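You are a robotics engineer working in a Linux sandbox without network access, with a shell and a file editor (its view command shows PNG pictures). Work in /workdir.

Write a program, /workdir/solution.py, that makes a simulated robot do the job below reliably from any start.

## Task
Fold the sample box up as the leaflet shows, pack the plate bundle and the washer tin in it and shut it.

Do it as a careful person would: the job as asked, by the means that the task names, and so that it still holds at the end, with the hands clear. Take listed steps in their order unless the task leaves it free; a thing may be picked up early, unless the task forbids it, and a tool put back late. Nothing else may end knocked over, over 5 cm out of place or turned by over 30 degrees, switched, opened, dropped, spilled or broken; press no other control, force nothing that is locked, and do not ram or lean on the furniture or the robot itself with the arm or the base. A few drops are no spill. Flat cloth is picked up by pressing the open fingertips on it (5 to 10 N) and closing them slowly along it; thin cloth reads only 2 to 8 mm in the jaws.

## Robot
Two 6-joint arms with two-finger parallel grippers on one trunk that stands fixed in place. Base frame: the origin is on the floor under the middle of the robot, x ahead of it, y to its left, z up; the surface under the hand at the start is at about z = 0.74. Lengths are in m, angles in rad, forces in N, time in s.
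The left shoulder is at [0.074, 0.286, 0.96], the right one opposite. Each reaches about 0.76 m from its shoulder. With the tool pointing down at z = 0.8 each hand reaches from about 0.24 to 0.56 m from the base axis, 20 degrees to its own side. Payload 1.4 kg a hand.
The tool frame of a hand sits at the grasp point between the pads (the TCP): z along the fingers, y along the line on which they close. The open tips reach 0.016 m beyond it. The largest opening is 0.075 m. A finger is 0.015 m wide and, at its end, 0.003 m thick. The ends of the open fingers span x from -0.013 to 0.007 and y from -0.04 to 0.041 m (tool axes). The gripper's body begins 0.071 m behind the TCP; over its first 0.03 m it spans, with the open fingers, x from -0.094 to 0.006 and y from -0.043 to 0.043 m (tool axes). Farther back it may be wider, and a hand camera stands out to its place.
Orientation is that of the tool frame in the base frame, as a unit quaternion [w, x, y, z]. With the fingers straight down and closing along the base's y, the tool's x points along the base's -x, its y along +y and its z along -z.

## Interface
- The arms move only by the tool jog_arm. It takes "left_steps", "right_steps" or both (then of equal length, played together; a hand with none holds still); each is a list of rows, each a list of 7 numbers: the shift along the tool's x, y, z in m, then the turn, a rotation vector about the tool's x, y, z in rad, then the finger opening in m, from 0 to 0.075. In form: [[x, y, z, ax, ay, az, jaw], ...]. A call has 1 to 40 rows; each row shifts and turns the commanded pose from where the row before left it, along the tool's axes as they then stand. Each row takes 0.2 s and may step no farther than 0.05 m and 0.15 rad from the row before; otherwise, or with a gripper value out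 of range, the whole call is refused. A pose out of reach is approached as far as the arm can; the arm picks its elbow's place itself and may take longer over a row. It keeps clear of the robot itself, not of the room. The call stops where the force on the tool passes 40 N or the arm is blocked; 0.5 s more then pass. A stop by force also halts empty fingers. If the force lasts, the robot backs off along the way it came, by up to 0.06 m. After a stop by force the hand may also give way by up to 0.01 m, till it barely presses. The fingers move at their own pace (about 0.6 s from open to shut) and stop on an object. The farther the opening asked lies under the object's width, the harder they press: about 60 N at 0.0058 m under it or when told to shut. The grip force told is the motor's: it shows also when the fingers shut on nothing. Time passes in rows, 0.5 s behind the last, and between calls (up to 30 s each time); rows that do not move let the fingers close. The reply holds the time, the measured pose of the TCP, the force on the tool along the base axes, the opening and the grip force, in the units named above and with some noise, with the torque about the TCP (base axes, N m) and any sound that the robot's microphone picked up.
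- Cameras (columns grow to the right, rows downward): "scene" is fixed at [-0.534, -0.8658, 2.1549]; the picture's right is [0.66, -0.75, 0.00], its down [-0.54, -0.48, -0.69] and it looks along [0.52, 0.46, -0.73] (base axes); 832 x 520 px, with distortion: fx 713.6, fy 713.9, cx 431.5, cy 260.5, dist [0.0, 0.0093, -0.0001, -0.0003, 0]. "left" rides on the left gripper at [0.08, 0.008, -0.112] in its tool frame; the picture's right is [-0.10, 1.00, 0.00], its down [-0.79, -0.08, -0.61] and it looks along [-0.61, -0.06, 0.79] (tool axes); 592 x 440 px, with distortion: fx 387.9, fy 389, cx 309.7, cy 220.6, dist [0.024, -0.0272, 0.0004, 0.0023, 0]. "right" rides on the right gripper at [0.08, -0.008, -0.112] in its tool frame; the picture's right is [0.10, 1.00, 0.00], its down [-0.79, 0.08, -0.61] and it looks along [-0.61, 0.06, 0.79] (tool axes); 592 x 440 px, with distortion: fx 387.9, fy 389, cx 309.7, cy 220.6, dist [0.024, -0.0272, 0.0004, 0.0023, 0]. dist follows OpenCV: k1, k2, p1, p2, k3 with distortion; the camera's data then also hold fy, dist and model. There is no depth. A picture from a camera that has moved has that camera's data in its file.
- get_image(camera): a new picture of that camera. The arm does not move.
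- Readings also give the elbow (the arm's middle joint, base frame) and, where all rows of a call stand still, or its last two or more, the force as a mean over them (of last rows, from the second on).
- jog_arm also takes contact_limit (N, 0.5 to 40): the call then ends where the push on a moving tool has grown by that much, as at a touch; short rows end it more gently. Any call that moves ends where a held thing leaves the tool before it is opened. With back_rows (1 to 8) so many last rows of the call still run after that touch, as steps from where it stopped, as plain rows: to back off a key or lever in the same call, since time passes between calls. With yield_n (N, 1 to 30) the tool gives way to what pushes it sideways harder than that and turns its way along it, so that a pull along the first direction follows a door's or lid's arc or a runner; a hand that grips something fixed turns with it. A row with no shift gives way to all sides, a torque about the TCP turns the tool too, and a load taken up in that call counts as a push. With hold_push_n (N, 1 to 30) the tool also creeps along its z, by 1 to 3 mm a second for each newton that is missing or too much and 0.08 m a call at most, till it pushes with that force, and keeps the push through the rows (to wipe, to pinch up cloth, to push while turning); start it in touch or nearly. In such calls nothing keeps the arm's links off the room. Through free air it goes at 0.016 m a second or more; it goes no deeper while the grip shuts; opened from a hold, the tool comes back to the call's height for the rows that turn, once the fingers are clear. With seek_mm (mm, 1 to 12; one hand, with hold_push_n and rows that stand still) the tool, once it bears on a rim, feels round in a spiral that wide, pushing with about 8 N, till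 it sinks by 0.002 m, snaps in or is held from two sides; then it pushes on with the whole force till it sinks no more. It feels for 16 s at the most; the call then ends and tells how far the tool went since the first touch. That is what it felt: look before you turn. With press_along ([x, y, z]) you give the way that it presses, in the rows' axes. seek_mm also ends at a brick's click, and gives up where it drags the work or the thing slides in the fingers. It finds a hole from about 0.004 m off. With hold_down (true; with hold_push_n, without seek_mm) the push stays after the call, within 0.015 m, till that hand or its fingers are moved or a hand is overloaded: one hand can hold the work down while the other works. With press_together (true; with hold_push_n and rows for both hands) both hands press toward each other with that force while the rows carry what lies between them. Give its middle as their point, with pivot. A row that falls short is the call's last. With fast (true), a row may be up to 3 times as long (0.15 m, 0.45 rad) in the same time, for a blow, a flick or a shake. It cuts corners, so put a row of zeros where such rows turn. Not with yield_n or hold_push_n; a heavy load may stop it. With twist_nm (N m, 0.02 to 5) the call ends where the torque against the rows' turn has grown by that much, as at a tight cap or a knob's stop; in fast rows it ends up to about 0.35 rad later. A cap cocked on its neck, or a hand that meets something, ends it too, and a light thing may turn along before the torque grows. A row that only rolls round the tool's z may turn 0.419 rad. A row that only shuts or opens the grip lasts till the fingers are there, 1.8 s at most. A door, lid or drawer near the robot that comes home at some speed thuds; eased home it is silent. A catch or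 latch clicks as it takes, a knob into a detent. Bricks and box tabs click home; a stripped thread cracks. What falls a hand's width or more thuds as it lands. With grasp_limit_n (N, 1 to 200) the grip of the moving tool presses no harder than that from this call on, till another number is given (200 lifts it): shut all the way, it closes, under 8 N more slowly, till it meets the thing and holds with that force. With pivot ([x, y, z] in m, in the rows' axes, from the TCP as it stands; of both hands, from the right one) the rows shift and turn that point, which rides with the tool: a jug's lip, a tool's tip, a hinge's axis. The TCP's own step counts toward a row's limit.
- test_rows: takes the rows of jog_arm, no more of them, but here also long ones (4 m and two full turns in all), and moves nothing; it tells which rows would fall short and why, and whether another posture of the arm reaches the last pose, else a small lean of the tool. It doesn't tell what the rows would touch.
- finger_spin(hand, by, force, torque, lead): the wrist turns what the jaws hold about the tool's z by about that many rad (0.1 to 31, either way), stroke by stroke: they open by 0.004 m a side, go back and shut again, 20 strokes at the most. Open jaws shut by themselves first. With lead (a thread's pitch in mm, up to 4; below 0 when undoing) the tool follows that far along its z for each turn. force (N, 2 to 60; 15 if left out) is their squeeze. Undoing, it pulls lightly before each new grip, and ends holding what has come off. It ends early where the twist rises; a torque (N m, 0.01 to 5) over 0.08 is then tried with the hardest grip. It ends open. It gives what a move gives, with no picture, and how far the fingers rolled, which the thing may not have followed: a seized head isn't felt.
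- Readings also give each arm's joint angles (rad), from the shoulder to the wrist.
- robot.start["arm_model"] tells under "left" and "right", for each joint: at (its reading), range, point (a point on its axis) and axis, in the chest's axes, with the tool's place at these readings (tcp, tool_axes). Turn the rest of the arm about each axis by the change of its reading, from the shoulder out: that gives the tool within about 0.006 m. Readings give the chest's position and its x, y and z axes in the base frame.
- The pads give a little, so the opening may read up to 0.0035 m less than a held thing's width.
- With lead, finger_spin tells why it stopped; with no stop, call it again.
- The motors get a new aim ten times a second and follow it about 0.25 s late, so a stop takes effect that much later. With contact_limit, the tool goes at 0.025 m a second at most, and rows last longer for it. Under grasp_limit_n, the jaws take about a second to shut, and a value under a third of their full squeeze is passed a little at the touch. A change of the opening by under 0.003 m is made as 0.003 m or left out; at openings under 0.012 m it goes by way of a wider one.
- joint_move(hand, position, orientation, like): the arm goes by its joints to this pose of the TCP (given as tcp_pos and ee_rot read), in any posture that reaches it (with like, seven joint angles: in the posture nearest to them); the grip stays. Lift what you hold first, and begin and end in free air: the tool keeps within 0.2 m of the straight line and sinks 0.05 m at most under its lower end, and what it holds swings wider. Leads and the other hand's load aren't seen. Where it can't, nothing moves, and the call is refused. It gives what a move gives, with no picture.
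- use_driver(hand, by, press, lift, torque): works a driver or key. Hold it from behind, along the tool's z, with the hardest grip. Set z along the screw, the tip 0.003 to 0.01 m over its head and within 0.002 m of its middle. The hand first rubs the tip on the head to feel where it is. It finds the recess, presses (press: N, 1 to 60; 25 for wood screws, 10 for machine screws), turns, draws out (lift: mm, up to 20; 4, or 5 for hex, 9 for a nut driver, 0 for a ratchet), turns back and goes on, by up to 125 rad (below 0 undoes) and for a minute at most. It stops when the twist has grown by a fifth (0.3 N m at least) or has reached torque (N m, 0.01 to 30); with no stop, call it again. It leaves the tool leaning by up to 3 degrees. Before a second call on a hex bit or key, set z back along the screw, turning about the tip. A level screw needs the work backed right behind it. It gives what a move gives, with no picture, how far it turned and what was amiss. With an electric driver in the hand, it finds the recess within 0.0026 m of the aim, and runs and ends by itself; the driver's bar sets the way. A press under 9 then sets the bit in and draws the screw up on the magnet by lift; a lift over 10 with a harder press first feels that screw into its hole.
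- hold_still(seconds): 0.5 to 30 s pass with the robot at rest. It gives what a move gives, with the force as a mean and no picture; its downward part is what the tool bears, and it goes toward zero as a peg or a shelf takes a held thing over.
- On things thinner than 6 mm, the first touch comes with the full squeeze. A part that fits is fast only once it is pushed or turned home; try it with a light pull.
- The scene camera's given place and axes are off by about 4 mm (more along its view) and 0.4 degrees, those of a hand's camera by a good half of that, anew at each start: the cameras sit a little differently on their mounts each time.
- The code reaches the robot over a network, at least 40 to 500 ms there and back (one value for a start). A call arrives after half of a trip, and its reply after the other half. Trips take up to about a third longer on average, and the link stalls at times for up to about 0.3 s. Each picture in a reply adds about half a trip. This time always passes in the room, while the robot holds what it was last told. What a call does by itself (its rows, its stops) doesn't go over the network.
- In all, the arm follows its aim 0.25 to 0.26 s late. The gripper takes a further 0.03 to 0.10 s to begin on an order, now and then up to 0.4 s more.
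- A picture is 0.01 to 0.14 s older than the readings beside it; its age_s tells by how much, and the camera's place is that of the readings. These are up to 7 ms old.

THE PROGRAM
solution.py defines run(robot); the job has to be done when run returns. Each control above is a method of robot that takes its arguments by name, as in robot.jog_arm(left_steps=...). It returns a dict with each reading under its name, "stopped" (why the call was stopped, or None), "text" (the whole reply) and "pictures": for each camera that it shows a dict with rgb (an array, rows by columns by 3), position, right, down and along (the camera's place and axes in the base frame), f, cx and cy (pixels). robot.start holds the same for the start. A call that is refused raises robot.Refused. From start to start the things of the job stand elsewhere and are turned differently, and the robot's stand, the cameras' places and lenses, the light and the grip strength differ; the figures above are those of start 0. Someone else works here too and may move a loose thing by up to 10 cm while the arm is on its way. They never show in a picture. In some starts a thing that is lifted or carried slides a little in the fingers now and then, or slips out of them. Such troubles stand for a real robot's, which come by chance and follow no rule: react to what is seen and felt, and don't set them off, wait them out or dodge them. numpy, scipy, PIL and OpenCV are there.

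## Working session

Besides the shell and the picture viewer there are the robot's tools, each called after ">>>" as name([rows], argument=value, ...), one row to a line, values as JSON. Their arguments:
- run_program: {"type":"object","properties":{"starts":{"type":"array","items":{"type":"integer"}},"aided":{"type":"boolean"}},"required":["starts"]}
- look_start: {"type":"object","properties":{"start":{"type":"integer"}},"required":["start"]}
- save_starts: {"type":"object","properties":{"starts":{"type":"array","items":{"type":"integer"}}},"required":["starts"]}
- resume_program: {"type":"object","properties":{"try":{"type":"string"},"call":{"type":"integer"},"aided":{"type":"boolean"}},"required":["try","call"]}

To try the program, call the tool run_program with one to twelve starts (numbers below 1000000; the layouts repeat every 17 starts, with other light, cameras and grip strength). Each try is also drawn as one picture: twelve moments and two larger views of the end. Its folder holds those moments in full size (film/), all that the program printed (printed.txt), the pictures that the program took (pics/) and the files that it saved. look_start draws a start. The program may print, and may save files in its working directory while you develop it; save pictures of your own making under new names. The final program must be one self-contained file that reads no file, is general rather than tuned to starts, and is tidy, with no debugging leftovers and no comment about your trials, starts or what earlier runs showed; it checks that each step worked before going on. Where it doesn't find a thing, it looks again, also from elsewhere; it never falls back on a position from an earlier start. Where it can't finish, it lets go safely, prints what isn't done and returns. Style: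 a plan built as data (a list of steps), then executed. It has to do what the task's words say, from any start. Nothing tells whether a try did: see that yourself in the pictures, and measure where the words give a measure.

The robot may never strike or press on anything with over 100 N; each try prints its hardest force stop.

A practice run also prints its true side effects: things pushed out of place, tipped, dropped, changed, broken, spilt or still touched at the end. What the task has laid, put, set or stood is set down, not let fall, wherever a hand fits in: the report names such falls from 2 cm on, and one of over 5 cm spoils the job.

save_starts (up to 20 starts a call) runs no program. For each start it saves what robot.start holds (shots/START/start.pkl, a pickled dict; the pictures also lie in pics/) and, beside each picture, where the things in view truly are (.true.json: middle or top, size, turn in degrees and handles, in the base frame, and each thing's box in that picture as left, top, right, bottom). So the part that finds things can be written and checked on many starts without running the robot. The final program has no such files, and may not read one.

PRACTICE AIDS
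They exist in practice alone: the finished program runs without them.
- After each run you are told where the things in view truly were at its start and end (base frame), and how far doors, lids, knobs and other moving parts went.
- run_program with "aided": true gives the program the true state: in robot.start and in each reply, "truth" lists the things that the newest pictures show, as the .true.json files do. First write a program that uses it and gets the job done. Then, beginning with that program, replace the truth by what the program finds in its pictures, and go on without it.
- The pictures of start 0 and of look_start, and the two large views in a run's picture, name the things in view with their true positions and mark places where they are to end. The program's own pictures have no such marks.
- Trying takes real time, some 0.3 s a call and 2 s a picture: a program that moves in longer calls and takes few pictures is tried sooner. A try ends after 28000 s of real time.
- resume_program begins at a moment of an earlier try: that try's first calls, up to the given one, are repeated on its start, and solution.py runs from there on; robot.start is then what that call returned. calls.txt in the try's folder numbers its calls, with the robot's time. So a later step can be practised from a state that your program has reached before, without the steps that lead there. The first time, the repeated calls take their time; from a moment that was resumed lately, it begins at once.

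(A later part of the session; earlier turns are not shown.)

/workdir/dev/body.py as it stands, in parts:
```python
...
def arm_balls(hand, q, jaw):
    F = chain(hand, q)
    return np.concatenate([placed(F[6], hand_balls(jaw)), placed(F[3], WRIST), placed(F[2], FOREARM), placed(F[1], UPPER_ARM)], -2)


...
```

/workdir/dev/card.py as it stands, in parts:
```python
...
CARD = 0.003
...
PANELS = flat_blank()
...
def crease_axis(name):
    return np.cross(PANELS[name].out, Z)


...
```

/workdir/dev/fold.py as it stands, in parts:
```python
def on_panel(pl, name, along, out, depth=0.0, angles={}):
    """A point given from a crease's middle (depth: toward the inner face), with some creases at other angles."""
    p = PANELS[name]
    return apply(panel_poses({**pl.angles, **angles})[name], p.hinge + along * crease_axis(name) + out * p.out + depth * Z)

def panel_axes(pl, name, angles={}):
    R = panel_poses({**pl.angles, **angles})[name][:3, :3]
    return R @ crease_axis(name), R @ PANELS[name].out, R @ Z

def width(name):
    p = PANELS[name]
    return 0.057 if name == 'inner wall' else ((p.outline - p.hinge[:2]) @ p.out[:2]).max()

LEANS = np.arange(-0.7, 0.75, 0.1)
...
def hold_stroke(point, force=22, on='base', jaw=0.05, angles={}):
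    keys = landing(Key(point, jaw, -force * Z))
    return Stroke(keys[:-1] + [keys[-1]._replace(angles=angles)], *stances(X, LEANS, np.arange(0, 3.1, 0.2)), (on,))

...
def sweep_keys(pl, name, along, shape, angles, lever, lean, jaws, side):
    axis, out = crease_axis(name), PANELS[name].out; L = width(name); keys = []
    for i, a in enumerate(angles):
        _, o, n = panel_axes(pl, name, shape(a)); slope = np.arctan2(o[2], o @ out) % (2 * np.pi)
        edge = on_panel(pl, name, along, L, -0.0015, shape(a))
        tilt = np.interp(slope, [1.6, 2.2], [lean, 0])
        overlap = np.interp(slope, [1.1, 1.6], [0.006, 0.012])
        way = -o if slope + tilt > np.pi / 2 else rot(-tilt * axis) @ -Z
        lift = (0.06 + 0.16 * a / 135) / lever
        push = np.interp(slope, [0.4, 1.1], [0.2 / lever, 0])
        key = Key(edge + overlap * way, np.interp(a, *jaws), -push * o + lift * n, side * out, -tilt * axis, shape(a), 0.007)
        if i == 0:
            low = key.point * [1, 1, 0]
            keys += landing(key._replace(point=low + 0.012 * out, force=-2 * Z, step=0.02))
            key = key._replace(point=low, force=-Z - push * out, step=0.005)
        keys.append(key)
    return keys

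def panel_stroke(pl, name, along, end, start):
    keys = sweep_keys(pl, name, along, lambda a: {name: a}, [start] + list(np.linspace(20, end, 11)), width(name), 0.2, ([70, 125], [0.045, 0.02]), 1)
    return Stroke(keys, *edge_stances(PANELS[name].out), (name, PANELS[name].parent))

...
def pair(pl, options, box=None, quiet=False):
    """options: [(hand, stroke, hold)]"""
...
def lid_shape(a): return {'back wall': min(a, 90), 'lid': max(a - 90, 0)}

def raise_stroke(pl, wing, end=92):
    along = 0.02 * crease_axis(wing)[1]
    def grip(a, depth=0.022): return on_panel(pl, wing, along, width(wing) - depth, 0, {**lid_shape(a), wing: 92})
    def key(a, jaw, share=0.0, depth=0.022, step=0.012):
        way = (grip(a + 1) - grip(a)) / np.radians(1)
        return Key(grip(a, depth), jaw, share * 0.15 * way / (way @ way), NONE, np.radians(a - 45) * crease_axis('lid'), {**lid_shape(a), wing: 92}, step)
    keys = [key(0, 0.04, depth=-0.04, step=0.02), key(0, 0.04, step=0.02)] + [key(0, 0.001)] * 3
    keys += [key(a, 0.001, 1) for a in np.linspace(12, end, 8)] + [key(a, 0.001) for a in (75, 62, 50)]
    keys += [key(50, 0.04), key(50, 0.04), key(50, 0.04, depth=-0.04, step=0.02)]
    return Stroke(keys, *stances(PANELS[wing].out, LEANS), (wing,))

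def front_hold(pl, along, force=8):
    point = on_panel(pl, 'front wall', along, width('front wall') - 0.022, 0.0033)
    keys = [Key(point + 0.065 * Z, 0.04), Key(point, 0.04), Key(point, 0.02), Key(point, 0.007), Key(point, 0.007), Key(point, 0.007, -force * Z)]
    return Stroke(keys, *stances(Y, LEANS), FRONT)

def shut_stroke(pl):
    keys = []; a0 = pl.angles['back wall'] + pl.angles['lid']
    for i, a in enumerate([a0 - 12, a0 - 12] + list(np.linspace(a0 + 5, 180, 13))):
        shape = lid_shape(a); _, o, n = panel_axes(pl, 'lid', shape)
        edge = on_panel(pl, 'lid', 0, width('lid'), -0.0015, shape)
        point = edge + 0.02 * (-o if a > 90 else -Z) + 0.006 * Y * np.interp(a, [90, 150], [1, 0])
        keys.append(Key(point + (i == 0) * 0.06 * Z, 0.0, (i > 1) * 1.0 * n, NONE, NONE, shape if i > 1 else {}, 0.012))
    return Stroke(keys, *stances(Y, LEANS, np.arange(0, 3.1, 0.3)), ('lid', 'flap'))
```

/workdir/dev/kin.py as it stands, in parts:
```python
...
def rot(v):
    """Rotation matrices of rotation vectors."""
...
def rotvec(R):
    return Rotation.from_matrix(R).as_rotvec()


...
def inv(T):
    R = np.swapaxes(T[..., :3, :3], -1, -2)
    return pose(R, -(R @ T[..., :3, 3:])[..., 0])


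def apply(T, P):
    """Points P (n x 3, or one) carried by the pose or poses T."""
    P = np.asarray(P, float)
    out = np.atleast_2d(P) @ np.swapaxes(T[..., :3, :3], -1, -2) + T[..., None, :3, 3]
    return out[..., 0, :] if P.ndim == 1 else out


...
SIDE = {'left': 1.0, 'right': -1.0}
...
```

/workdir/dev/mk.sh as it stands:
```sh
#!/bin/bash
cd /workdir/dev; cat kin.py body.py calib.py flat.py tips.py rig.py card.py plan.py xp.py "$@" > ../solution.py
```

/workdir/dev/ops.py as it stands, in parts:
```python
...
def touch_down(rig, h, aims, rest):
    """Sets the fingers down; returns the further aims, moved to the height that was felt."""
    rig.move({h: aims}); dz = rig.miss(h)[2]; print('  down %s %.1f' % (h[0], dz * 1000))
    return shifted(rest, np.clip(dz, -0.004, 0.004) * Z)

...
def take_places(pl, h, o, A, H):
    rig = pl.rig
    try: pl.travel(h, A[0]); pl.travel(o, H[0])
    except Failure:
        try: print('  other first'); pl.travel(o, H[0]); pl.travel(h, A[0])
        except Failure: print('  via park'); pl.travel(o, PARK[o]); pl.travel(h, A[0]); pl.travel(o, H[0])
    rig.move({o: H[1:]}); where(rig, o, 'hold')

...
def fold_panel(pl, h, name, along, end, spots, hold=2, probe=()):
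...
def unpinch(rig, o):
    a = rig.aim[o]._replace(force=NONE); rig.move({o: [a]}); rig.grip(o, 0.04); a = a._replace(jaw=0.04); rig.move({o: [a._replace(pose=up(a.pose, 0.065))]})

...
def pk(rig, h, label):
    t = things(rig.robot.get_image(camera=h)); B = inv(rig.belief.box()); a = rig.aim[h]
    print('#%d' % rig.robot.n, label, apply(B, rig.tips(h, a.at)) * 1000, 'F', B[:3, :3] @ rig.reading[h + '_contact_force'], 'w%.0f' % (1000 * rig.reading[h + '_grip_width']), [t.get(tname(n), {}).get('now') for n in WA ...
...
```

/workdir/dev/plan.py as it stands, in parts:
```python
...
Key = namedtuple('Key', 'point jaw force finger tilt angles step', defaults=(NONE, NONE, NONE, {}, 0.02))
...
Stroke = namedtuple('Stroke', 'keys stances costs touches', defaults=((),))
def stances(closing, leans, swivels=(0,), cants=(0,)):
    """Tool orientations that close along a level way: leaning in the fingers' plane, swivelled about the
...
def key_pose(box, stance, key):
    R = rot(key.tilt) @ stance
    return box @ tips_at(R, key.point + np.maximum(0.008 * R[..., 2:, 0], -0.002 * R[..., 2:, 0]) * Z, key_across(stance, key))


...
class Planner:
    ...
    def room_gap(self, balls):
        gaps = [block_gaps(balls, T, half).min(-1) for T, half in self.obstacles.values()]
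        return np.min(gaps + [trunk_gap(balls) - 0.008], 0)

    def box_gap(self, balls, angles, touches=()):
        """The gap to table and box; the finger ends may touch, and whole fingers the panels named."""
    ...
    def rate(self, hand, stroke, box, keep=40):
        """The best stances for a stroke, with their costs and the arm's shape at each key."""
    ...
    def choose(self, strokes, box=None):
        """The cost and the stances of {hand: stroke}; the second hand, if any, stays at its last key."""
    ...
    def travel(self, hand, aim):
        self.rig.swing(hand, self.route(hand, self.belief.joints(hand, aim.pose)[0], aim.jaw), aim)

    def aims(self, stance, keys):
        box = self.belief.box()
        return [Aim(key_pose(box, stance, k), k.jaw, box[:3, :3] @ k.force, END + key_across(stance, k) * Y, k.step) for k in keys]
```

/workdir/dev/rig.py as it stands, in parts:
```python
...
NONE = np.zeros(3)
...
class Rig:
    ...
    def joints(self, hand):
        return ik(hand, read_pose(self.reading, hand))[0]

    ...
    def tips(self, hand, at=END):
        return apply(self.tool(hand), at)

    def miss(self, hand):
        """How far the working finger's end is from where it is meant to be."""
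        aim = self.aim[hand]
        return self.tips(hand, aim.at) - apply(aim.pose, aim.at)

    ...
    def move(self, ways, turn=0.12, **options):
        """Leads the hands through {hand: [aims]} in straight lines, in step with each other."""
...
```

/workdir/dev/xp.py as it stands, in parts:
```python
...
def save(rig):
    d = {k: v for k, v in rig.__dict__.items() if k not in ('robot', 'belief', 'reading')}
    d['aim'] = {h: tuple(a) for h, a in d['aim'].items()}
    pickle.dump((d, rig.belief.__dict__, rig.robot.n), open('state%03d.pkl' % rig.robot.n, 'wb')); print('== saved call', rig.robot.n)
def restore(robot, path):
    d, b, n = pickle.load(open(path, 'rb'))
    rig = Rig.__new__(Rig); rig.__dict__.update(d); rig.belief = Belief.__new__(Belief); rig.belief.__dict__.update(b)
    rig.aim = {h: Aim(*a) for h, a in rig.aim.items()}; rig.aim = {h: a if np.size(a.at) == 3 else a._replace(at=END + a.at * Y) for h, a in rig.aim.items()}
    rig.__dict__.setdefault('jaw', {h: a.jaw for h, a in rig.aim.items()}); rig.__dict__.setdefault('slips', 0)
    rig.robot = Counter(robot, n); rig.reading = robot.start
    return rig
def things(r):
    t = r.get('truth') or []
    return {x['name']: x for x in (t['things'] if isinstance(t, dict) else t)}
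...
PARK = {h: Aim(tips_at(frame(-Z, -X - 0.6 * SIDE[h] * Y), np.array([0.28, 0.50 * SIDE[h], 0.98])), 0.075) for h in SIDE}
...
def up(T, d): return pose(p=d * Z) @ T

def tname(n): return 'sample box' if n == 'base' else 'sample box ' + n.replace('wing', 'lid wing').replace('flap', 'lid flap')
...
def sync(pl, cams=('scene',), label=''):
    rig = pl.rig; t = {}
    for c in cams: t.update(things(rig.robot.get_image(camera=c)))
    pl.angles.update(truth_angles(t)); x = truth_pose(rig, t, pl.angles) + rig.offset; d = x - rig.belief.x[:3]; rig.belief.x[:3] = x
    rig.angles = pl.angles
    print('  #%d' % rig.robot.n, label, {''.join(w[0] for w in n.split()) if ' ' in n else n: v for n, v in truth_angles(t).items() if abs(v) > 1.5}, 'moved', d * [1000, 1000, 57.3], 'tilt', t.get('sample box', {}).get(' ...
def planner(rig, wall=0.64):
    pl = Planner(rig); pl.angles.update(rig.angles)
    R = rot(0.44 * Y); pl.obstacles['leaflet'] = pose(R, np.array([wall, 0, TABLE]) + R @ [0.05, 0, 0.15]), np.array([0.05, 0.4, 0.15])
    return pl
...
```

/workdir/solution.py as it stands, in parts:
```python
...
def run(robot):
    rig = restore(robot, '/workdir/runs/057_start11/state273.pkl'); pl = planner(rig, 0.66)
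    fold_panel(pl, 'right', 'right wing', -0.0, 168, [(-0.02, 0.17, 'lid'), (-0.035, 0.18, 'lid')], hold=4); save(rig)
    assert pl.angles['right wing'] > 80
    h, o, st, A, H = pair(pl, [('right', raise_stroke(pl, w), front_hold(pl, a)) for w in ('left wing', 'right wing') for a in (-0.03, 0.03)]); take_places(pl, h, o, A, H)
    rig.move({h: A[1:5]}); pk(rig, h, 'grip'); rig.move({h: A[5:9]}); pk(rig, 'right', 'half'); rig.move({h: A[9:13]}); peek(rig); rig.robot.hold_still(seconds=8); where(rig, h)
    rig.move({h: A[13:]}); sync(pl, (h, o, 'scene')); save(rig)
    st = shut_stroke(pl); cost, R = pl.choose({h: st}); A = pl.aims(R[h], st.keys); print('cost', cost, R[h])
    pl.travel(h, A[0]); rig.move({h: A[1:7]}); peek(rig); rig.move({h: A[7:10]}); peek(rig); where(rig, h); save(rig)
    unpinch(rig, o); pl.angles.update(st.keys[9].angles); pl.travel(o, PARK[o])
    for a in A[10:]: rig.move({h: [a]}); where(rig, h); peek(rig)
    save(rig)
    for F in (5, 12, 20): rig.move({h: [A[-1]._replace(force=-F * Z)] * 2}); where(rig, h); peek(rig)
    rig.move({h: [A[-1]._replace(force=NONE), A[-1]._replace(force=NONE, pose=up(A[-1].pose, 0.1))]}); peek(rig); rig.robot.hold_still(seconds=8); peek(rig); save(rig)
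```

>>> resume_program(try="057_start11", call=273, aided=true)

```text
start 11: the program crashed; ended at 775 s after 11 calls; force stops 0; side effects: none; picture: runs/058_start11/film.png
truly, at the start (base frame, m): sample box middle [0.434, 0.087, 0.741], turned -180.0 degrees; plate bundle middle [0.375, -0.301, 0.748], turned -54.0 degrees; sample box inside top [0.434, 0.085, 0.743], turned -180.0 degrees; washer tin middle [0.567, -0.323, 0.748], turned -119.0 degrees; folded work shirt middle [0.49, 0.546, 0.769], turned -89.0 degrees; sample box inner wall middle [0.434, 0.257, 0.741], turned to -0.0 degrees (shut 90.0, open 0.0); sample box right front ear middle [0.32, 0.194, 0.741], turned to -0.0 degrees (shut 90.0, open 0.0); folded work shirt middle [0.507, 0.551, 0.749], turned -91.0 degrees; sample box wall top middle [0.434, 0.227, 0.741], turned to -0.0 degrees (shut 90.0, open 0.0); sample box front wall middle [0.434, 0.196, 0.741], turned to -0.0 degrees (shut 90.0, open 0.0); top tool cabinet drawer middle [-0.1, -0.717, 0.872], slid to 0.0 (shut 0.0, open 0.375); sample box lid flap middle [0.435, -0.226, 0.741], turned to 0.0 degrees (shut 90.0, open 0.0); sample box right side middle [0.32, 0.087, 0.741], turned to -0.0 degrees (shut 90.0, open 0.0); sample box left front ear middle [0.548, 0.195, 0.741], turned to -0.0 degrees (shut 90.0, open 0.0); second tool cabinet drawer middle [-0.1, -0.717, 0.779], slid to 0.0 (shut 0.0, open 0.375); sample box right lid wing middle [0.331, -0.13, 0.741], turned to 0.0 degrees (shut 90.0, open 0.0)
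truly, at the end (base frame, m): sample box middle [0.395, 0.089, 0.742], turned -173.0 degrees; plate bundle middle [0.375, -0.301, 0.748], turned -54.0 degrees; sample box inside top [0.395, 0.088, 0.743], turned -173.0 degrees; washer tin middle [0.567, -0.323, 0.748], turned -119.0 degrees; sample box lid middle [0.419, -0.123, 0.741], turned to 0.0 degrees (shut 90.0, open 0.0); sample box back wall middle [0.407, -0.019, 0.742], turned to -0.0 degrees (shut 90.0, open 0.0); sample box left lid wing middle [0.497, -0.117, 0.762], turned to 101.4 degrees (shut 90.0, open 0.0); sample box left back ear middle [0.46, 0.016, 0.769], turned to 86.0 degrees (shut 90.0, open 0.0); sample box lid flap middle [0.427, -0.194, 0.764], turned to 101.5 degrees (shut 90.0, open 0.0); sample box right lid wing middle [0.317, -0.138, 0.747], turned to 14.3 degrees (shut 90.0, open 0.0); sample box right back ear middle [0.347, 0.002, 0.769], turned to 84.7 degrees (shut 90.0, open 0.0); sample box left side middle [0.48, 0.099, 0.769], turned to 90.5 degrees (shut 90.0, open 0.0); sample box right side middle [0.309, 0.079, 0.769], turned to 89.8 degrees (shut 90.0, open 0.0); sample box wall top middle [0.386, 0.167, 0.797], turned to 90.3 degrees (shut 90.0, open 0.0); sample box inner wall middle [0.386, 0.163, 0.769], turned to 89.0 degrees (shut 90.0, open 0.0); sample box left front ear middle [0.442, 0.174, 0.769], turned to 89.6 degrees (shut 90.0, open 0.0)
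truly, parts that move: sample box inner wall turns from 90 (shut) to 0 (open) degrees: -0 at the start, -0 to 89 on the way, 89 at the end; sample box right front ear turns from 90 (shut) to 0 (open) degrees: -0 at the start, -0 to 89.6 on the way, 89.6 at the end; sample box wall top turns from 90 (shut) to 0 (open) degrees: -0 at the start, -0 to 90.5 on the way, 90.3 at the end; sample box front wall turns from 90 (shut) to 0 (open) degrees: -0 at the start, -0 to 89.5 on the way, 89.5 at the end; top tool cabinet drawer slides from 0 (shut) to 375 (open) mm: 0 at the start, 0 to 0 on the way, 0 at the end; sample box lid flap turns from 90 (shut) to 0 (open) degrees: 0 at the start, 0 to 172 on the way, 101.5 at the end; sample box right side turns from 90 (shut) to 0 (open) degrees: -0 at the start, -0 to 91.4 on the way, 89.8 at the end; sample box left front ear turns from 90 (shut) to 0 (open) degrees: -0 at the start, -0 to 89.6 on the way, 89.6 at the end
--- right wing
pair right cost 4.56 [-0.1 -0.6 -0.8] [ 0.1  0.8 -0.6] hold [-20. 170.   3.] [ 0.1  0.6 -0.8] [-0.1 -0.8 -0.6] time 12.3
  754s hold l aim [-20.  170.    4.3] miss [1.6 2.8 1.3] F [ 0.4 -0.7 14.9] w 50.0 lag 98mm 16deg
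  down r 2.6
  761s  r aim [ 48.  213.   14.2] miss [-10.    6.6  -1.8] F [1.2 1.8 1.8] w 20.6 lag 13mm 2deg
  #279 want 168 {'fw': 89.5, 'wt': 90.3, 'iw': 89.0, 'flap': 101.5, 'rs': 89.8, 'rw': 14.3, 'rbe': 84.7, 'ls': 90.5, 'lw': 101.4, 'lbe': 86.1} moved [-0.1  0.8  0.1] tilt 0
  #284 free {'wt': 90.3, 'iw': 89.0, 'flap': 101.5, 'rs': 89.8, 'rw': 14.3, 'rbe': 84.7, 'ls': 90.5, 'lw': 101.4, 'lfe': 89.6, 'lbe': 86.0} moved [ 0.1 -0.2 -0. ] tilt 0
== saved call 284
Traceback (most recent call last):
  File "solution.py", line 1129, in run
    assert pl.angles['right wing'] > 80
           ^^^^^^^^^^^^^^^^^^^^^^^^^^^^
AssertionError
```

```bash
cd /workdir; ls runs/058_start11/film; python3 - <<'E'
from PIL import Image
import glob
fs=sorted(glob.glob('runs/058_start11/film/*'))
ims=[Image.open(f).convert('RGB') for f in fs]; print(ims[0].size)
W,H=ims[0].size
M=Image.new('RGB',(4*320,2*320))
for k,i in enumerate(ims[3:11]):
    M.paste(i.crop((int(W*.36),int(H*.3),int(W*.7),int(H*.3)+int(W*.34))).resize((320,320)),(320*(k%4),320*(k//4)))
M.save('v/m.png')
E
```

```text
00_509s.png
01_539s.png
02_568s.png
03_600s.png
04_635s.png
05_670s.png
06_670s.png
07_708s.png
08_729s.png
09_770s.png
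10_775s.png
11_775s.png
(640, 400)
```

View /workdir/v/m.png

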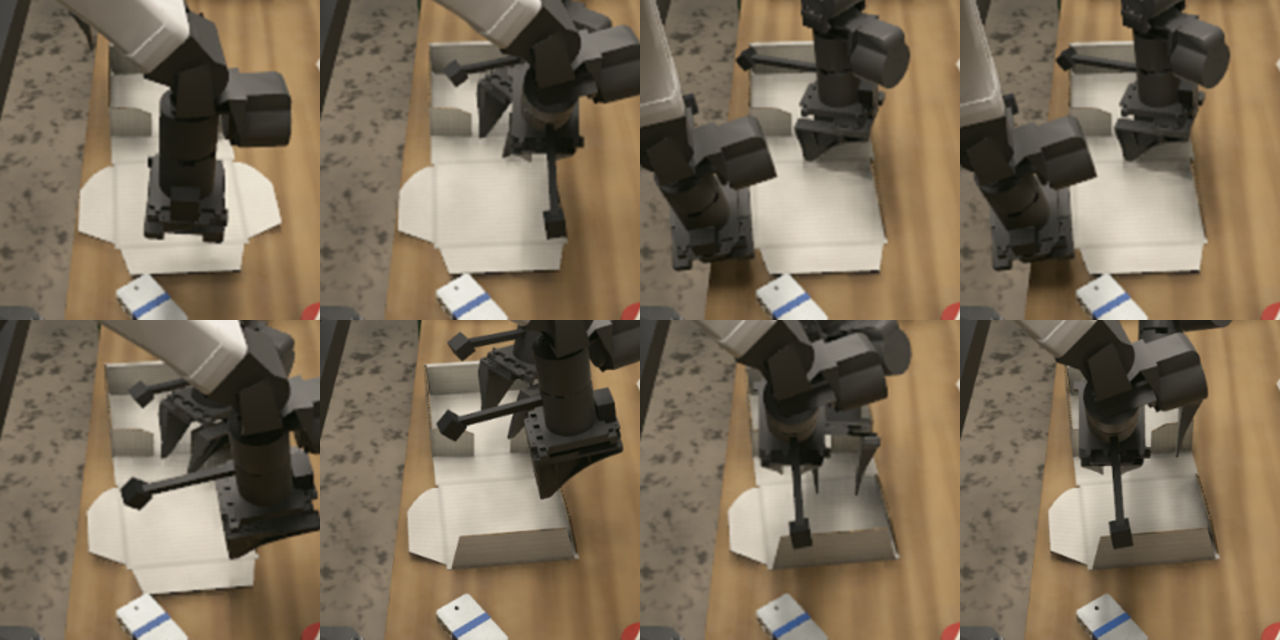

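```bash
cd /workdir/dev; cp e30.py e31.py; cat > e30.py <<'E'
WATCH = ['right wing', 'lid', 'back wall']
def run(robot):
    rig = restore(robot, '/workdir/runs/057_start11/state273.pkl'); pl = planner(rig, 0.66); name = 'right wing'
    st = panel_stroke(pl, name, 0, 168, pl.angles[name])
    h, o, st, A, H = pair(pl, [('right', st, hold_stroke(np.array([-0.02, 0.17, CARD]), on='lid', angles={name: 168}))]); take_places(pl, h, o, A, H)
    A = touch_down(rig, h, A[1:4], A); pk(rig, h, 'down'); save(rig)
    for k, a in list(zip(st.keys, A))[4:12]:
        rig.move({h: [a]}); print(k.point * 1000, k.force, '%.0f' % k.angles[name], end=' '); pk(rig, h, '')
E
./mk.sh fold.py ops.py e30.py
```

```text
(no output)
```

>>> resume_program(try="057_start11", call=273, aided=true)

```text
start 11: the program ran to its end; ended at 767 s after 21 calls; force stops 0; side effects: sample box lid is still touched; picture: runs/059_start11/film.png
truly, at the start (base frame, m): sample box middle [0.434, 0.087, 0.741], turned -180.0 degrees; plate bundle middle [0.375, -0.301, 0.748], turned -54.0 degrees; sample box inside top [0.434, 0.085, 0.743], turned -180.0 degrees; washer tin middle [0.567, -0.323, 0.748], turned -119.0 degrees; folded work shirt middle [0.49, 0.546, 0.769], turned -89.0 degrees; sample box inner wall middle [0.434, 0.257, 0.741], turned to -0.0 degrees (shut 90.0, open 0.0); sample box right front ear middle [0.32, 0.194, 0.741], turned to -0.0 degrees (shut 90.0, open 0.0); folded work shirt middle [0.507, 0.551, 0.749], turned -91.0 degrees; sample box wall top middle [0.434, 0.227, 0.741], turned to -0.0 degrees (shut 90.0, open 0.0); sample box front wall middle [0.434, 0.196, 0.741], turned to -0.0 degrees (shut 90.0, open 0.0); top tool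 cabinet drawer middle [-0.1, -0.717, 0.872], slid to 0.0 (shut 0.0, open 0.375); sample box lid flap middle [0.435, -0.226, 0.741], turned to 0.0 degrees (shut 90.0, open 0.0); sample box right side middle [0.32, 0.087, 0.741], turned to -0.0 degrees (shut 90.0, open 0.0); sample box left front ear middle [0.548, 0.195, 0.741], turned to -0.0 degrees (shut 90.0, open 0.0); second tool cabinet drawer middle [-0.1, -0.717, 0.779], slid to 0.0 (shut 0.0, open 0.375); sample box right lid wing middle [0.331, -0.13, 0.741], turned to 0.0 degrees (shut 90.0, open 0.0)
truly, at the end (base frame, m): sample box middle [0.395, 0.09, 0.742], turned -173.0 degrees; plate bundle middle [0.375, -0.301, 0.748], turned -54.0 degrees; sample box inside top [0.395, 0.088, 0.743], turned -173.0 degrees; washer tin middle [0.567, -0.323, 0.748], turned -119.0 degrees; sample box lid middle [0.419, -0.122, 0.741], turned to 0.1 degrees (shut 90.0, open 0.0); sample box back wall middle [0.407, -0.019, 0.741], turned to -0.1 degrees (shut 90.0, open 0.0); sample box lid flap middle [0.428, -0.194, 0.764], turned to 101.5 degrees (shut 90.0, open 0.0); sample box left lid wing middle [0.497, -0.117, 0.762], turned to 101.4 degrees (shut 90.0, open 0.0); sample box left back ear middle [0.461, 0.016, 0.769], turned to 86.0 degrees (shut 90.0, open 0.0); sample box right lid wing middle [0.318, -0.137, 0.747], turned to 14.7 degrees (shut 90.0, open 0.0); sample box right back ear middle [0.347, 0.003, 0.769], turned to 84.7 degrees (shut 90.0, open 0.0); sample box left side middle [0.48, 0.099, 0.769], turned to 90.5 degrees (shut 90.0, open 0.0); sample box right side middle [0.309, 0.08, 0.769], turned to 89.8 degrees (shut 90.0, open 0.0); sample box inner wall middle [0.386, 0.164, 0.769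], turned to 89.0 degrees (shut 90.0, open 0.0); sample box wall top middle [0.386, 0.168, 0.797], turned to 90.3 degrees (shut 90.0, open 0.0); folding leaflet middle [0.769, -0.008, 0.873], turned -81.0 degrees
truly, parts that move: sample box inner wall turns from 90 (shut) to 0 (open) degrees: -0 at the start, -0 to 89 on the way, 89 at the end; sample box right front ear turns from 90 (shut) to 0 (open) degrees: -0 at the start, -0 to 89.6 on the way, 89.6 at the end; sample box wall top turns from 90 (shut) to 0 (open) degrees: -0 at the start, -0 to 90.3 on the way, 90.3 at the end; sample box front wall turns from 90 (shut) to 0 (open) degrees: -0 at the start, -0 to 89.5 on the way, 89.5 at the end; top tool cabinet drawer slides from 0 (shut) to 375 (open) mm: 0 at the start, 0 to 0 on the way, 0 at the end; sample box lid flap turns from 90 (shut) to 0 (open) degrees: 0 at the start, 0 to 101.6 on the way, 101.5 at the end; sample box right side turns from 90 (shut) to 0 (open) degrees: -0 at the start, -0 to 89.8 on the way, 89.8 at the end; sample box left front ear turns from 90 (shut) to 0 (open) degrees: -0 at the start, -0 to 89.6 on the way, 89.6 at the end
pair right cost 4.56 [-0.1 -0.6 -0.8] [ 0.1  0.8 -0.6] hold [-20. 170.   3.] [ 0.1  0.6 -0.8] [-0.1 -0.8 -0.6] time 7.0
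  748s hold l aim [-20.  170.    4.3] miss [2.7 2.3 1.4] F [ 0.  -1.4 16.1] w 50.0 lag 97mm 16deg
  down r 2.5
#278 down [140.6 213.3   3.8] F [0.8 1.8 7.1] w45 [10.7, 0.1, -0.1] grip 0
== saved call 278
[127.9 213.    0. ] [-4.2 -0.  -1. ] 9 #280  [128.9 215.4   3.3] F [ 4.4 -0.8  1.2] w46 [8.0, 0.1, -0.1] grip 2
[126.  213.   10.4] [-4.6  0.   0.2] 20 #282  [126.9 215.5  14.4] F [ 3.8  0.  -0.9] w46 [21.9, 0.1, -0.1] grip 3
[120.7 213.   21.4] [-3.7  0.   0.1] 35 #284  [121.8 215.1  24.2] F [ 2.9  0.2 -2.3] w46 [35.5, 0.1, -0.1] grip 2
[112.8 213.   30.7] [-2.8  0.   0.5] 50 #286  [100.2 211.9  40. ] F [-0.5  0.9 -1.7] w46 [14.8, 0.1, -0.1] grip 0
[102.7 213.   37.3] [-2.6  0.   1.2] 64 #288  [ 72.4 210.1  57.4] F [ 2.  -0.5  0.7] w46 [14.7, 0.1, -0.1] grip 0
[ 90.8 213.   38.5] [-3.2  0.   0.6] 79 #290  [ 58.1 211.8  56.7] F [ 1.3  0.4 -0.1] w42 [14.7, 0.1, -0.1] grip 0
[ 81.2 213.   36.8] [-3.6  0.  -0.3] 94 #292  [ 46.8 214.9  54.3] F [0.3 0.5 0.1] w34 [14.7, 0.1, -0.1] grip 0
[ 72.2 213.   35.4] [-3.8  0.  -1.3] 109 #294  [ 39.1 216.3  48.9] F [2.  0.4 0.1] w28 [14.7, 0.1, -0.1] grip 0
```

```bash
cd /workdir/dev; python3 - <<'E'
s=open('fold.py').read()
s=s.replace("overlap = np.interp(slope, [1.1, 1.6], [0.006, 0.012])","overlap = np.interp(slope, [0.4, 1.0, 1.6], [0.008, 0.015, 0.013])")
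s=s.replace("push = np.interp(slope, [0.4, 1.1], [0.2 / lever, 0])","push = np.interp(slope, [0.6, 1.3], [0.2 / lever, 0])")
s=s.replace("key = Key(edge + overlap * way,","key = Key(np.maximum(edge + overlap * way, [-1, -1, 0]),")
open('fold.py','w').write(s)
s=open('e31.py').read()
s=s.replace("""    fold_panel(pl, 'right', 'right wing', -0.0, 168, [(-0.02, 0.17, 'lid'), (-0.035, 0.18, 'lid')], hold=4); save(rig)""","""    fold_panel(pl, 'right', 'right wing', -0.0, 168, [(-0.02, 0.17, 'lid')], hold=4, probe=(2, 3, 4, 6)); save(rig)""")
open('e31.py','w').write(s)
E
./mk.sh fold.py ops.py e31.py
```

```text
(no output)
```

>>> resume_program(try="057_start11", call=273, aided=true)

```text
start 11: the program crashed; ended at 777 s after 19 calls; force stops 0; side effects: none; picture: runs/060_start11/film.png
truly, at the start (base frame, m): sample box middle [0.434, 0.087, 0.741], turned -180.0 degrees; plate bundle middle [0.375, -0.301, 0.748], turned -54.0 degrees; sample box inside top [0.434, 0.085, 0.743], turned -180.0 degrees; washer tin middle [0.567, -0.323, 0.748], turned -119.0 degrees; folded work shirt middle [0.49, 0.546, 0.769], turned -89.0 degrees; sample box inner wall middle [0.434, 0.257, 0.741], turned to -0.0 degrees (shut 90.0, open 0.0); sample box right front ear middle [0.32, 0.194, 0.741], turned to -0.0 degrees (shut 90.0, open 0.0); folded work shirt middle [0.507, 0.551, 0.749], turned -91.0 degrees; sample box wall top middle [0.434, 0.227, 0.741], turned to -0.0 degrees (shut 90.0, open 0.0); sample box front wall middle [0.434, 0.196, 0.741], turned to -0.0 degrees (shut 90.0, open 0.0); top tool cabinet drawer middle [-0.1, -0.717, 0.872], slid to 0.0 (shut 0.0, open 0.375); sample box lid flap middle [0.435, -0.226,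 0.741], turned to 0.0 degrees (shut 90.0, open 0.0); sample box right side middle [0.32, 0.087, 0.741], turned to -0.0 degrees (shut 90.0, open 0.0); sample box left front ear middle [0.548, 0.195, 0.741], turned to -0.0 degrees (shut 90.0, open 0.0); second tool cabinet drawer middle [-0.1, -0.717, 0.779], slid to 0.0 (shut 0.0, open 0.375); sample box right lid wing middle [0.331, -0.13, 0.741], turned to 0.0 degrees (shut 90.0, open 0.0)
truly, at the end (base frame, m): sample box middle [0.394, 0.09, 0.742], turned -173.0 degrees; plate bundle middle [0.375, -0.301, 0.748], turned -54.0 degrees; sample box inside top [0.394, 0.088, 0.743], turned -173.0 degrees; washer tin middle [0.567, -0.323, 0.748], turned -119.0 degrees; sample box right lid wing middle [0.338, -0.135, 0.763], turned to 91.0 degrees (shut 90.0, open 0.0); sample box left lid wing middle [0.496, -0.116, 0.762], turned to 101.4 degrees (shut 90.0, open 0.0); sample box lid middle [0.419, -0.122, 0.741], turned to 0.1 degrees (shut 90.0, open 0.0); sample box back wall middle [0.407, -0.019, 0.742], turned to -0.1 degrees (shut 90.0, open 0.0); sample box left back ear middle [0.46, 0.017, 0.769], turned to 86.0 degrees (shut 90.0, open 0.0); sample box lid flap middle [0.427, -0.193, 0.764], turned to 101.5 degrees (shut 90.0, open 0.0); sample box right back ear middle [0.346, 0.003, 0.769], turned to 84.7 degrees (shut 90.0, open 0.0); sample box left side middle [0.48, 0.1, 0.769], turned to 90.4 degrees (shut 90.0, open 0.0); sample box right side middle [0.308, 0.08, 0.769], turned to 89.8 degrees (shut 90.0, open 0.0); sample box wall top middle [0.385, 0.168, 0.797], turned to 90.3 degrees (shut 90.0, open 0.0); sample box inner wall middle [0.386, 0.164, 0.769], turned to 89.0 degrees (shut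 90.0, open 0.0); sample box left front ear middle [0.442, 0.174, 0.769], turned to 89.6 degrees (shut 90.0, open 0.0)
truly, parts that move: sample box inner wall turns from 90 (shut) to 0 (open) degrees: -0 at the start, -0 to 89 on the way, 89 at the end; sample box right front ear turns from 90 (shut) to 0 (open) degrees: -0 at the start, -0 to 89.6 on the way, 89.6 at the end; sample box wall top turns from 90 (shut) to 0 (open) degrees: -0 at the start, -0 to 90.3 on the way, 90.3 at the end; sample box front wall turns from 90 (shut) to 0 (open) degrees: -0 at the start, -0 to -0 on the way, -0 at the end; top tool cabinet drawer slides from 0 (shut) to 375 (open) mm: 0 at the start, 0 to 0 on the way, 0 at the end; sample box lid flap turns from 90 (shut) to 0 (open) degrees: 0 at the start, 0 to 101.6 on the way, 101.5 at the end; sample box right side turns from 90 (shut) to 0 (open) degrees: -0 at the start, -0 to 89.8 on the way, 89.8 at the end; sample box left front ear turns from 90 (shut) to 0 (open) degrees: -0 at the start, -0 to 89.6 on the way, 89.6 at the end
20.  170.    4.1] miss [ 2.8  2.  -0.2] F [ 1.5 -0.6 17.3] w 50.2 lag 99mm 15deg
  down r 2.3
  755s  r aim [119.8 213.   20.6] miss [ 5.7  0.8 -1.2] F [ 3.6  0.4 -2.1] w 45.9 lag 49mm 10deg
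  #279 want 35 {'wt': 90.3, 'iw': 89.0, 'flap': 101.5, 'rs': 89.8, 'rw': 28.6, 'rbe': 84.7, 'ls': 90.5, 'lw': 101.4, 'lfe': 89.6, 'lbe': 86.1} moved [-0.4  1.2  0.1] tilt 0
  756s  r aim [111.4 214.1  26.9] miss [11.8  0.5 -2.7] F [ 6.3 -0.3 -1.7] w 45.9 lag 45mm 10deg
  #281 want 50 {'wt': 90.3, 'iw': 89.0, 'flap': 101.5, 'rs': 89.8, 'rw': 35.0, 'rbe': 84.7, 'ls': 90.5, 'lw': 101.4, 'lfe': 89.6, 'lbe': 86.1} moved [0. 0. 0.] tilt 0
  758s  r aim [101.1 214.1  32.8] miss [19.6  0.7 -5.2] F [ 7.  -0.6 -0.5] w 45.9 lag 46mm 10deg
  #283 want 64 {'wt': 90.3, 'iw': 89.0, 'flap': 101.5, 'rs': 89.8, 'rw': 39.9, 'rbe': 84.7, 'ls': 90.5, 'lw': 101.4, 'lfe': 89.6, 'lbe': 86.1} moved [0. 0. 0.] tilt 0
  760s  r aim [ 81.3 214.1  39.4] miss [7.5 0.5 0.3] F [ 4.  -0.3 -0.8] w 34.7 lag 37mm 8deg
  #285 want 94 {'wt': 90.3, 'iw': 89.0, 'flap': 101.5, 'rs': 89.8, 'rw': 86.0, 'rfe': 89.6, 'rbe': 84.7, 'ls': 90.5, 'lw': 101.4, 'lbe': 86.1} moved [ 0.1  0.1 -0. ] tilt 0
  764s  r aim [ 49.  214.2  13.7] miss [1.6 0.8 6.8] F [3.9 3.  6.1] w 20.4 lag 20mm 4deg
  #287 want 168 {'wt': 90.3, 'iw': 89.0, 'flap': 101.5, 'rs': 89.8, 'rw': 154.9, 'rfe': 89.6, 'rbe': 84.7, 'ls': 90.5, 'lw': 101.4, 'lbe': 86.1} moved [-0.1 -0.1  0.1] tilt 0
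  #292 free {'wt': 90.3, 'iw': 89.0, 'flap': 101.5, 'rs': 89.8, 'rw': 91.0, 'rbe': 84.7, 'ls': 90.4, 'lw': 101.4, 'lfe': 89.6, 'lbe': 86.0} moved [ 0.  -0.1 -0. ] tilt 0
== saved call 292
pair right cost 360.36 [ 0.  -0.2 -1. ] [ 0.  -1.   0.2] hold [-30.  -78.6  34.6] [-0.  0. -1.] [ 1.  0. -0.] time 0.5
Traceback (most recent call last):
  File "solution.py", line 1130, in run
    h, o, st, A, H = pair(pl, [('right', raise_stroke(pl, w), front_hold(pl, a)) for w in ('left wing', 'right wing') for a in (-0.03, 0.03)]); take_places(pl, h, o, A, H)
                     ~~~~^^^^^^^^^^^^^^^^^^^^^^^^^^^^^^^^^^^^^^^^^^^^^^^^^^^^^^^^^^^^^^^^^^^^^^^^^^^^^^^^^^^^^^^^^^^^^^^^^^^^^^^^^^^^^^^^^^^^^
  File "solution.py", line 1006, in pair
    if cost > 100: raise Failure('no stance')
                   ^^^^^^^^^^^^^^^^^^^^^^^^^^
<run_path>.Failure: no stance
```

```bash
cd /workdir/dev; cat > off.py <<'E'
import sys
src=''.join(open('/workdir/dev/%s.py'%f).read() for f in 'kin body calib flat tips rig card plan xp fold ops'.split()); exec(src)
class R0: start=pickle.load(open('/workdir/shots/11/start.pkl','rb')); Refused=Exception
def load(p, wall=0.66):
    rig=restore(R0,'/workdir/runs/'+p); return planner(rig,wall)
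def why(pl, hand, st, n=3, box=None):
    box = pl.belief.box() if box is None else box
    found, costs, shapes = pl.rate(hand, st, box)
    for S, c in list(zip(found, costs))[:n]:
        q, m = pl.belief.joints(hand, np.stack([key_pose(box, S, k) for k in st.keys]))
        B = [arm_balls(hand, q[i][None], k.jaw) for i, k in enumerate(st.keys)]
        print(hand, 'cost %.1f' % c, 'z', S[:, 2], 'x', S[:, 0]); print('  margin', (m * 100).round().astype(int)); print('  room  ', np.array([pl.room_gap(b)[0] for b in B]).__mul__(1000).round().astype(int)); print('  box   ', np.array([pl.box_gap(b, k.angles, st.touches)[0] for b, k in zip(B, st.keys)]).__mul__(1000).round().astype(int))
E
python3 - <<'E'
exec(open('/workdir/dev/off.py').read())
pl=load('060_start11/state292.pkl')
for w in ('left wing','right wing'):
    for h in SIDE: print(w); why(pl,h,raise_stroke(pl,w),1)
why(pl,'left',front_hold(pl,0.03),1)
E
```

```text
left wing
left cost 806.6 z [ 0.   0.6 -0.8] x [0.  0.8 0.6]
  margin [-283 -247 -247 -247 -247  -77  -21  -18  -17  -19  -25  -42  -85  -31  -20  -17  -17  -17   -7]
  room   [38 28 28 28 28 33 59 75 83 86 86 82 68 85 87 84 84 84 92]
  box    [98 44 44 44 44 41 27 26 24 23 23 24 12 23 23 24 27 27 71]
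left wing
right cost 788.8 z [ 0.  -0.6 -0.8] x [ 0.  -0.8  0.6]
  margin [  -8  -11  -11  -11  -11   34   52   46   34   22   11  -39 -191    1   18   30   30   30   18]
  room   [27  3  3  3  3 43 61 73 78 79 72 50 48 63 77 79 79 79 80]
  box    [ -2 -63 -63 -63 -63  -3  -3  -4  -4  -7  -5  -7  -8  -6  -6  -5  -6  -6  15]
right wing
left cost 170.8 z [ 0.   0.6 -0.8] x [0.  0.8 0.6]
  margin [-57 -57 -57 -57 -57 -53 -48 -45 -43 -42 -44 -52 -73 -47 -42 -42 -42 -42 -31]
  room   [ 40  40  40  40  40  72  87  97 102 101  97  61  22  82 100 103 103 103 106]
  box    [109  27  31  31  31  28  26  24  23  22  22  23  22  22  22  22  20  20  68]
right wing
right cost 256.8 z [ 0.  -0.2 -1. ] x [ 0.  -1.   0.2]
  margin [ 54  54  54  54  54  62  45  28  11  -6 -23 -39 -55 -31 -13   5   5   5  -8]
  room   [ 89  76  76  76  76  92 101 104 105 103  98  86  56  93 101 104 104 104 104]
  box    [50 -6 -5 -5 -5 -3 -3 -3 -5 -6 -6 -6 -6 -6 -6 -5 -5 -5 30]
left cost 0.0 z [-0.  0. -1.] x [ 1.  0. -0.]
  margin [55 76 76 76 76 76]
  room   [90 84 84 84 84 84]
  box    [117  23  21  21  21  21]
```

```bash
cd /workdir/dev; python3 - <<'E'
s=open('fold.py').read()
a=s.index("def raise_stroke"); b=s.index("def front_hold")
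s=s[:a]+'''def raise_stroke(pl, wing, end=50):
    along = 0.0 * crease_axis(wing)[1]
    def grip(a, depth=0.022): return on_panel(pl, wing, along, width(wing) - depth, 0, {**lid_shape(a), wing: 95})
    def key(a, jaw, share=0.0, depth=0.022, step=0.012):
        way = (grip(a + 1) - grip(a)) / np.radians(1)
        cant = 0.087 * crease_axis(wing)
        return Key(grip(a, depth), jaw, share * 0.25 * way / (way @ way), NONE, rotvec(rot(np.radians(a - 25) * crease_axis('lid')) @ rot(cant)), {**lid_shape(a), wing: 95}, step)
    keys = [key(0, 0.04, depth=-0.04, step=0.02), key(0, 0.04, step=0.02)] + [key(0, 0.001)] * 3
    keys += [key(a, 0.001, 1) for a in np.linspace(12, end, 4)] + [key(a, 0.001) for a in (0.7 * end, 0.45 * end)]
    keys += [key(0.45 * end, 0.04), key(0.45 * end, 0.04), key(0.45 * end, 0.04, depth=-0.04, step=0.02)]
    return Stroke(keys, *stances(PANELS[wing].out, LEANS), (wing,))

'''+s[b:]
a=s.index("def shut_stroke")
s=s[:a]+'''def shut_stroke(pl):
    keys = []; a0 = pl.angles['back wall'] + pl.angles['lid']
    for i, a in enumerate(np.r_[a0, np.linspace(a0 + 10, 180, 14)]):
        shape = lid_shape(a); _, o, n = panel_axes(pl, 'lid', shape)
        edge = on_panel(pl, 'lid', 0, width('lid') + 0.0015, -0.0015, shape)
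        tilt = np.interp(a, [90, 130], [0.3, 0]) ; way = -o if np.radians(a) + tilt > np.pi / 2 else rot(-tilt * X) @ -Z
        key = Key(edge + 0.022 * way + 0.003 * Y * (a < 150), 0.0, np.interp(a, [80, 100, 150], [0.8, 1.6, 1.0]) * n - np.interp(a, [30, 70], [1.5, 0]) * o, NONE, -tilt * X, shape, 0.012)
        if i == 0:
            keys += [key._replace(point=key.point + 0.02 * Y + z * Z, force=NONE, angles={}, step=0.02) for z in (0.09, 0)]
        keys.append(key)
    return Stroke(keys, *stances(Y, LEANS, (-0.2, 0, 0.2)), ('lid', 'flap'))
'''
open('fold.py','w').write(s)
E
python3 - <<'E'
exec(open('/workdir/dev/off.py').read())
pl=load('060_start11/state292.pkl')
for w in ('left wing','right wing'):
    print(w); why(pl,'right',raise_stroke(pl,w),1)
pl.angles['back wall']=20
for h in SIDE: why(pl,h,shut_stroke(pl),1)
E
```

```text
left wing
right cost 0.3 z [ 0.  -0.5 -0.9] x [ 0.   0.9 -0.5]
  margin [56 56 56 56 56 73 73 54 19 58 76 76 76 61]
  room   [84 75 75 75 75 81 83 79 67 80 83 83 83 87]
  box    [82 18 18 18 18 16 15 14 12 14 15 16 16 68]
right wing
right cost 0.0 z [ 0.  -0.3 -1. ] x [ 0.   1.  -0.3]
  margin [68 68 68 68 68 84 76 55 29 59 79 79 79 58]
  room   [101  96  96  96  96 100 100  97  88  97 100 100 100 101]
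  box    [102  28  30  30  30  29  28  27  25  27  28  26  26  71]
left cost 398.3 z [-0.6  0.1 -0.8] x [-0.7  0.2  0.6]
  margin [-134  -89  -21  -22  -24  -26  -29  -34  -38  -43  -47  -51  -54  -58  -62  -64  -65]
  room   [ 36  22  22  45  62  76  87  95 100  99  94  86  79  73  63  45  28]
  box    [42  0 -7 -6 -3  0  3  5  6  7  7  6  6  7 10 12 11]
right cost 0.1 z [-0.5  0.  -0.9] x [ 0.9  0.  -0.5]
  margin [100  84  84  89  96 105 106 100  96  87  76  58  40  35  30  31  34]
  room   [106 101 101 102 105 105 105 104 103 100  95  89  81  76  71  65  63]
  box    [157  41  29  37  55  62  63  64  64  64  65  65  66  67  68  70  26]
```

```bash
cd /workdir/dev; cat > e31.py <<'E'
WATCH = ['back wall', 'lid', 'flap', 'left wing', 'right wing', 'left back ear', 'right back ear']
def pq(rig, h, label=''):
    B = inv(rig.belief.box()); t = things(rig.robot.get_image(camera='scene')); t.update(things(rig.robot.get_image(camera=h)))
    print('#%d' % rig.robot.n, label, apply(B, rig.tips(h)) * 1000, 'miss', B[:3, :3] @ rig.miss(h) * 1000, 'F', B[:3, :3] @ rig.reading[h + '_contact_force'], [t.get(tname(n), {}).get('now') for n in WATCH], t.get('sample box', {}).get('tilt'))
def run(robot):
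    rig = restore(robot, '/workdir/runs/060_start11/state292.pkl'); pl = planner(rig, 0.66)
    h, o, st, A, H = pair(pl, [('right', raise_stroke(pl, w), front_hold(pl, a)) for w in ('right wing',) for a in (-0.03, 0.03)]); take_places(pl, h, o, A, H)
    rig.move({h: A[1:9]}); pq(rig, h, 'up'); rig.robot.hold_still(seconds=2)
    rig.move({h: A[9:]}); sync(pl, (h, o, 'scene')); save(rig)
    st = shut_stroke(pl); cost, R = pl.choose({h: st}); A = pl.aims(R[h], st.keys); print('cost', cost)
    pl.travel(h, A[0]); rig.move({h: A[1:6]}); pq(rig, h); rig.move({h: A[6:9]}); pq(rig, h); rig.move({h: A[9:12]}); pq(rig, h); save(rig)
    unpinch(rig, o); pl.angles.update(st.keys[11].angles); pl.travel(o, PARK[o]); save(rig)
    for a in A[12:]: rig.move({h: [a]}); pq(rig, h)
    save(rig)
    for F in (5, 12, 20): rig.move({h: [A[-1]._replace(force=-F * Z)] * 2}); pq(rig, h, F)
    rig.move({h: [A[-1]._replace(force=NONE), A[-1]._replace(force=NONE, pose=up(A[-1].pose, 0.1))]}); pq(rig, h); rig.robot.hold_still(seconds=8); pq(rig, h); save(rig)
E
./mk.sh fold.py ops.py e31.py
```

```text
(no output)
```

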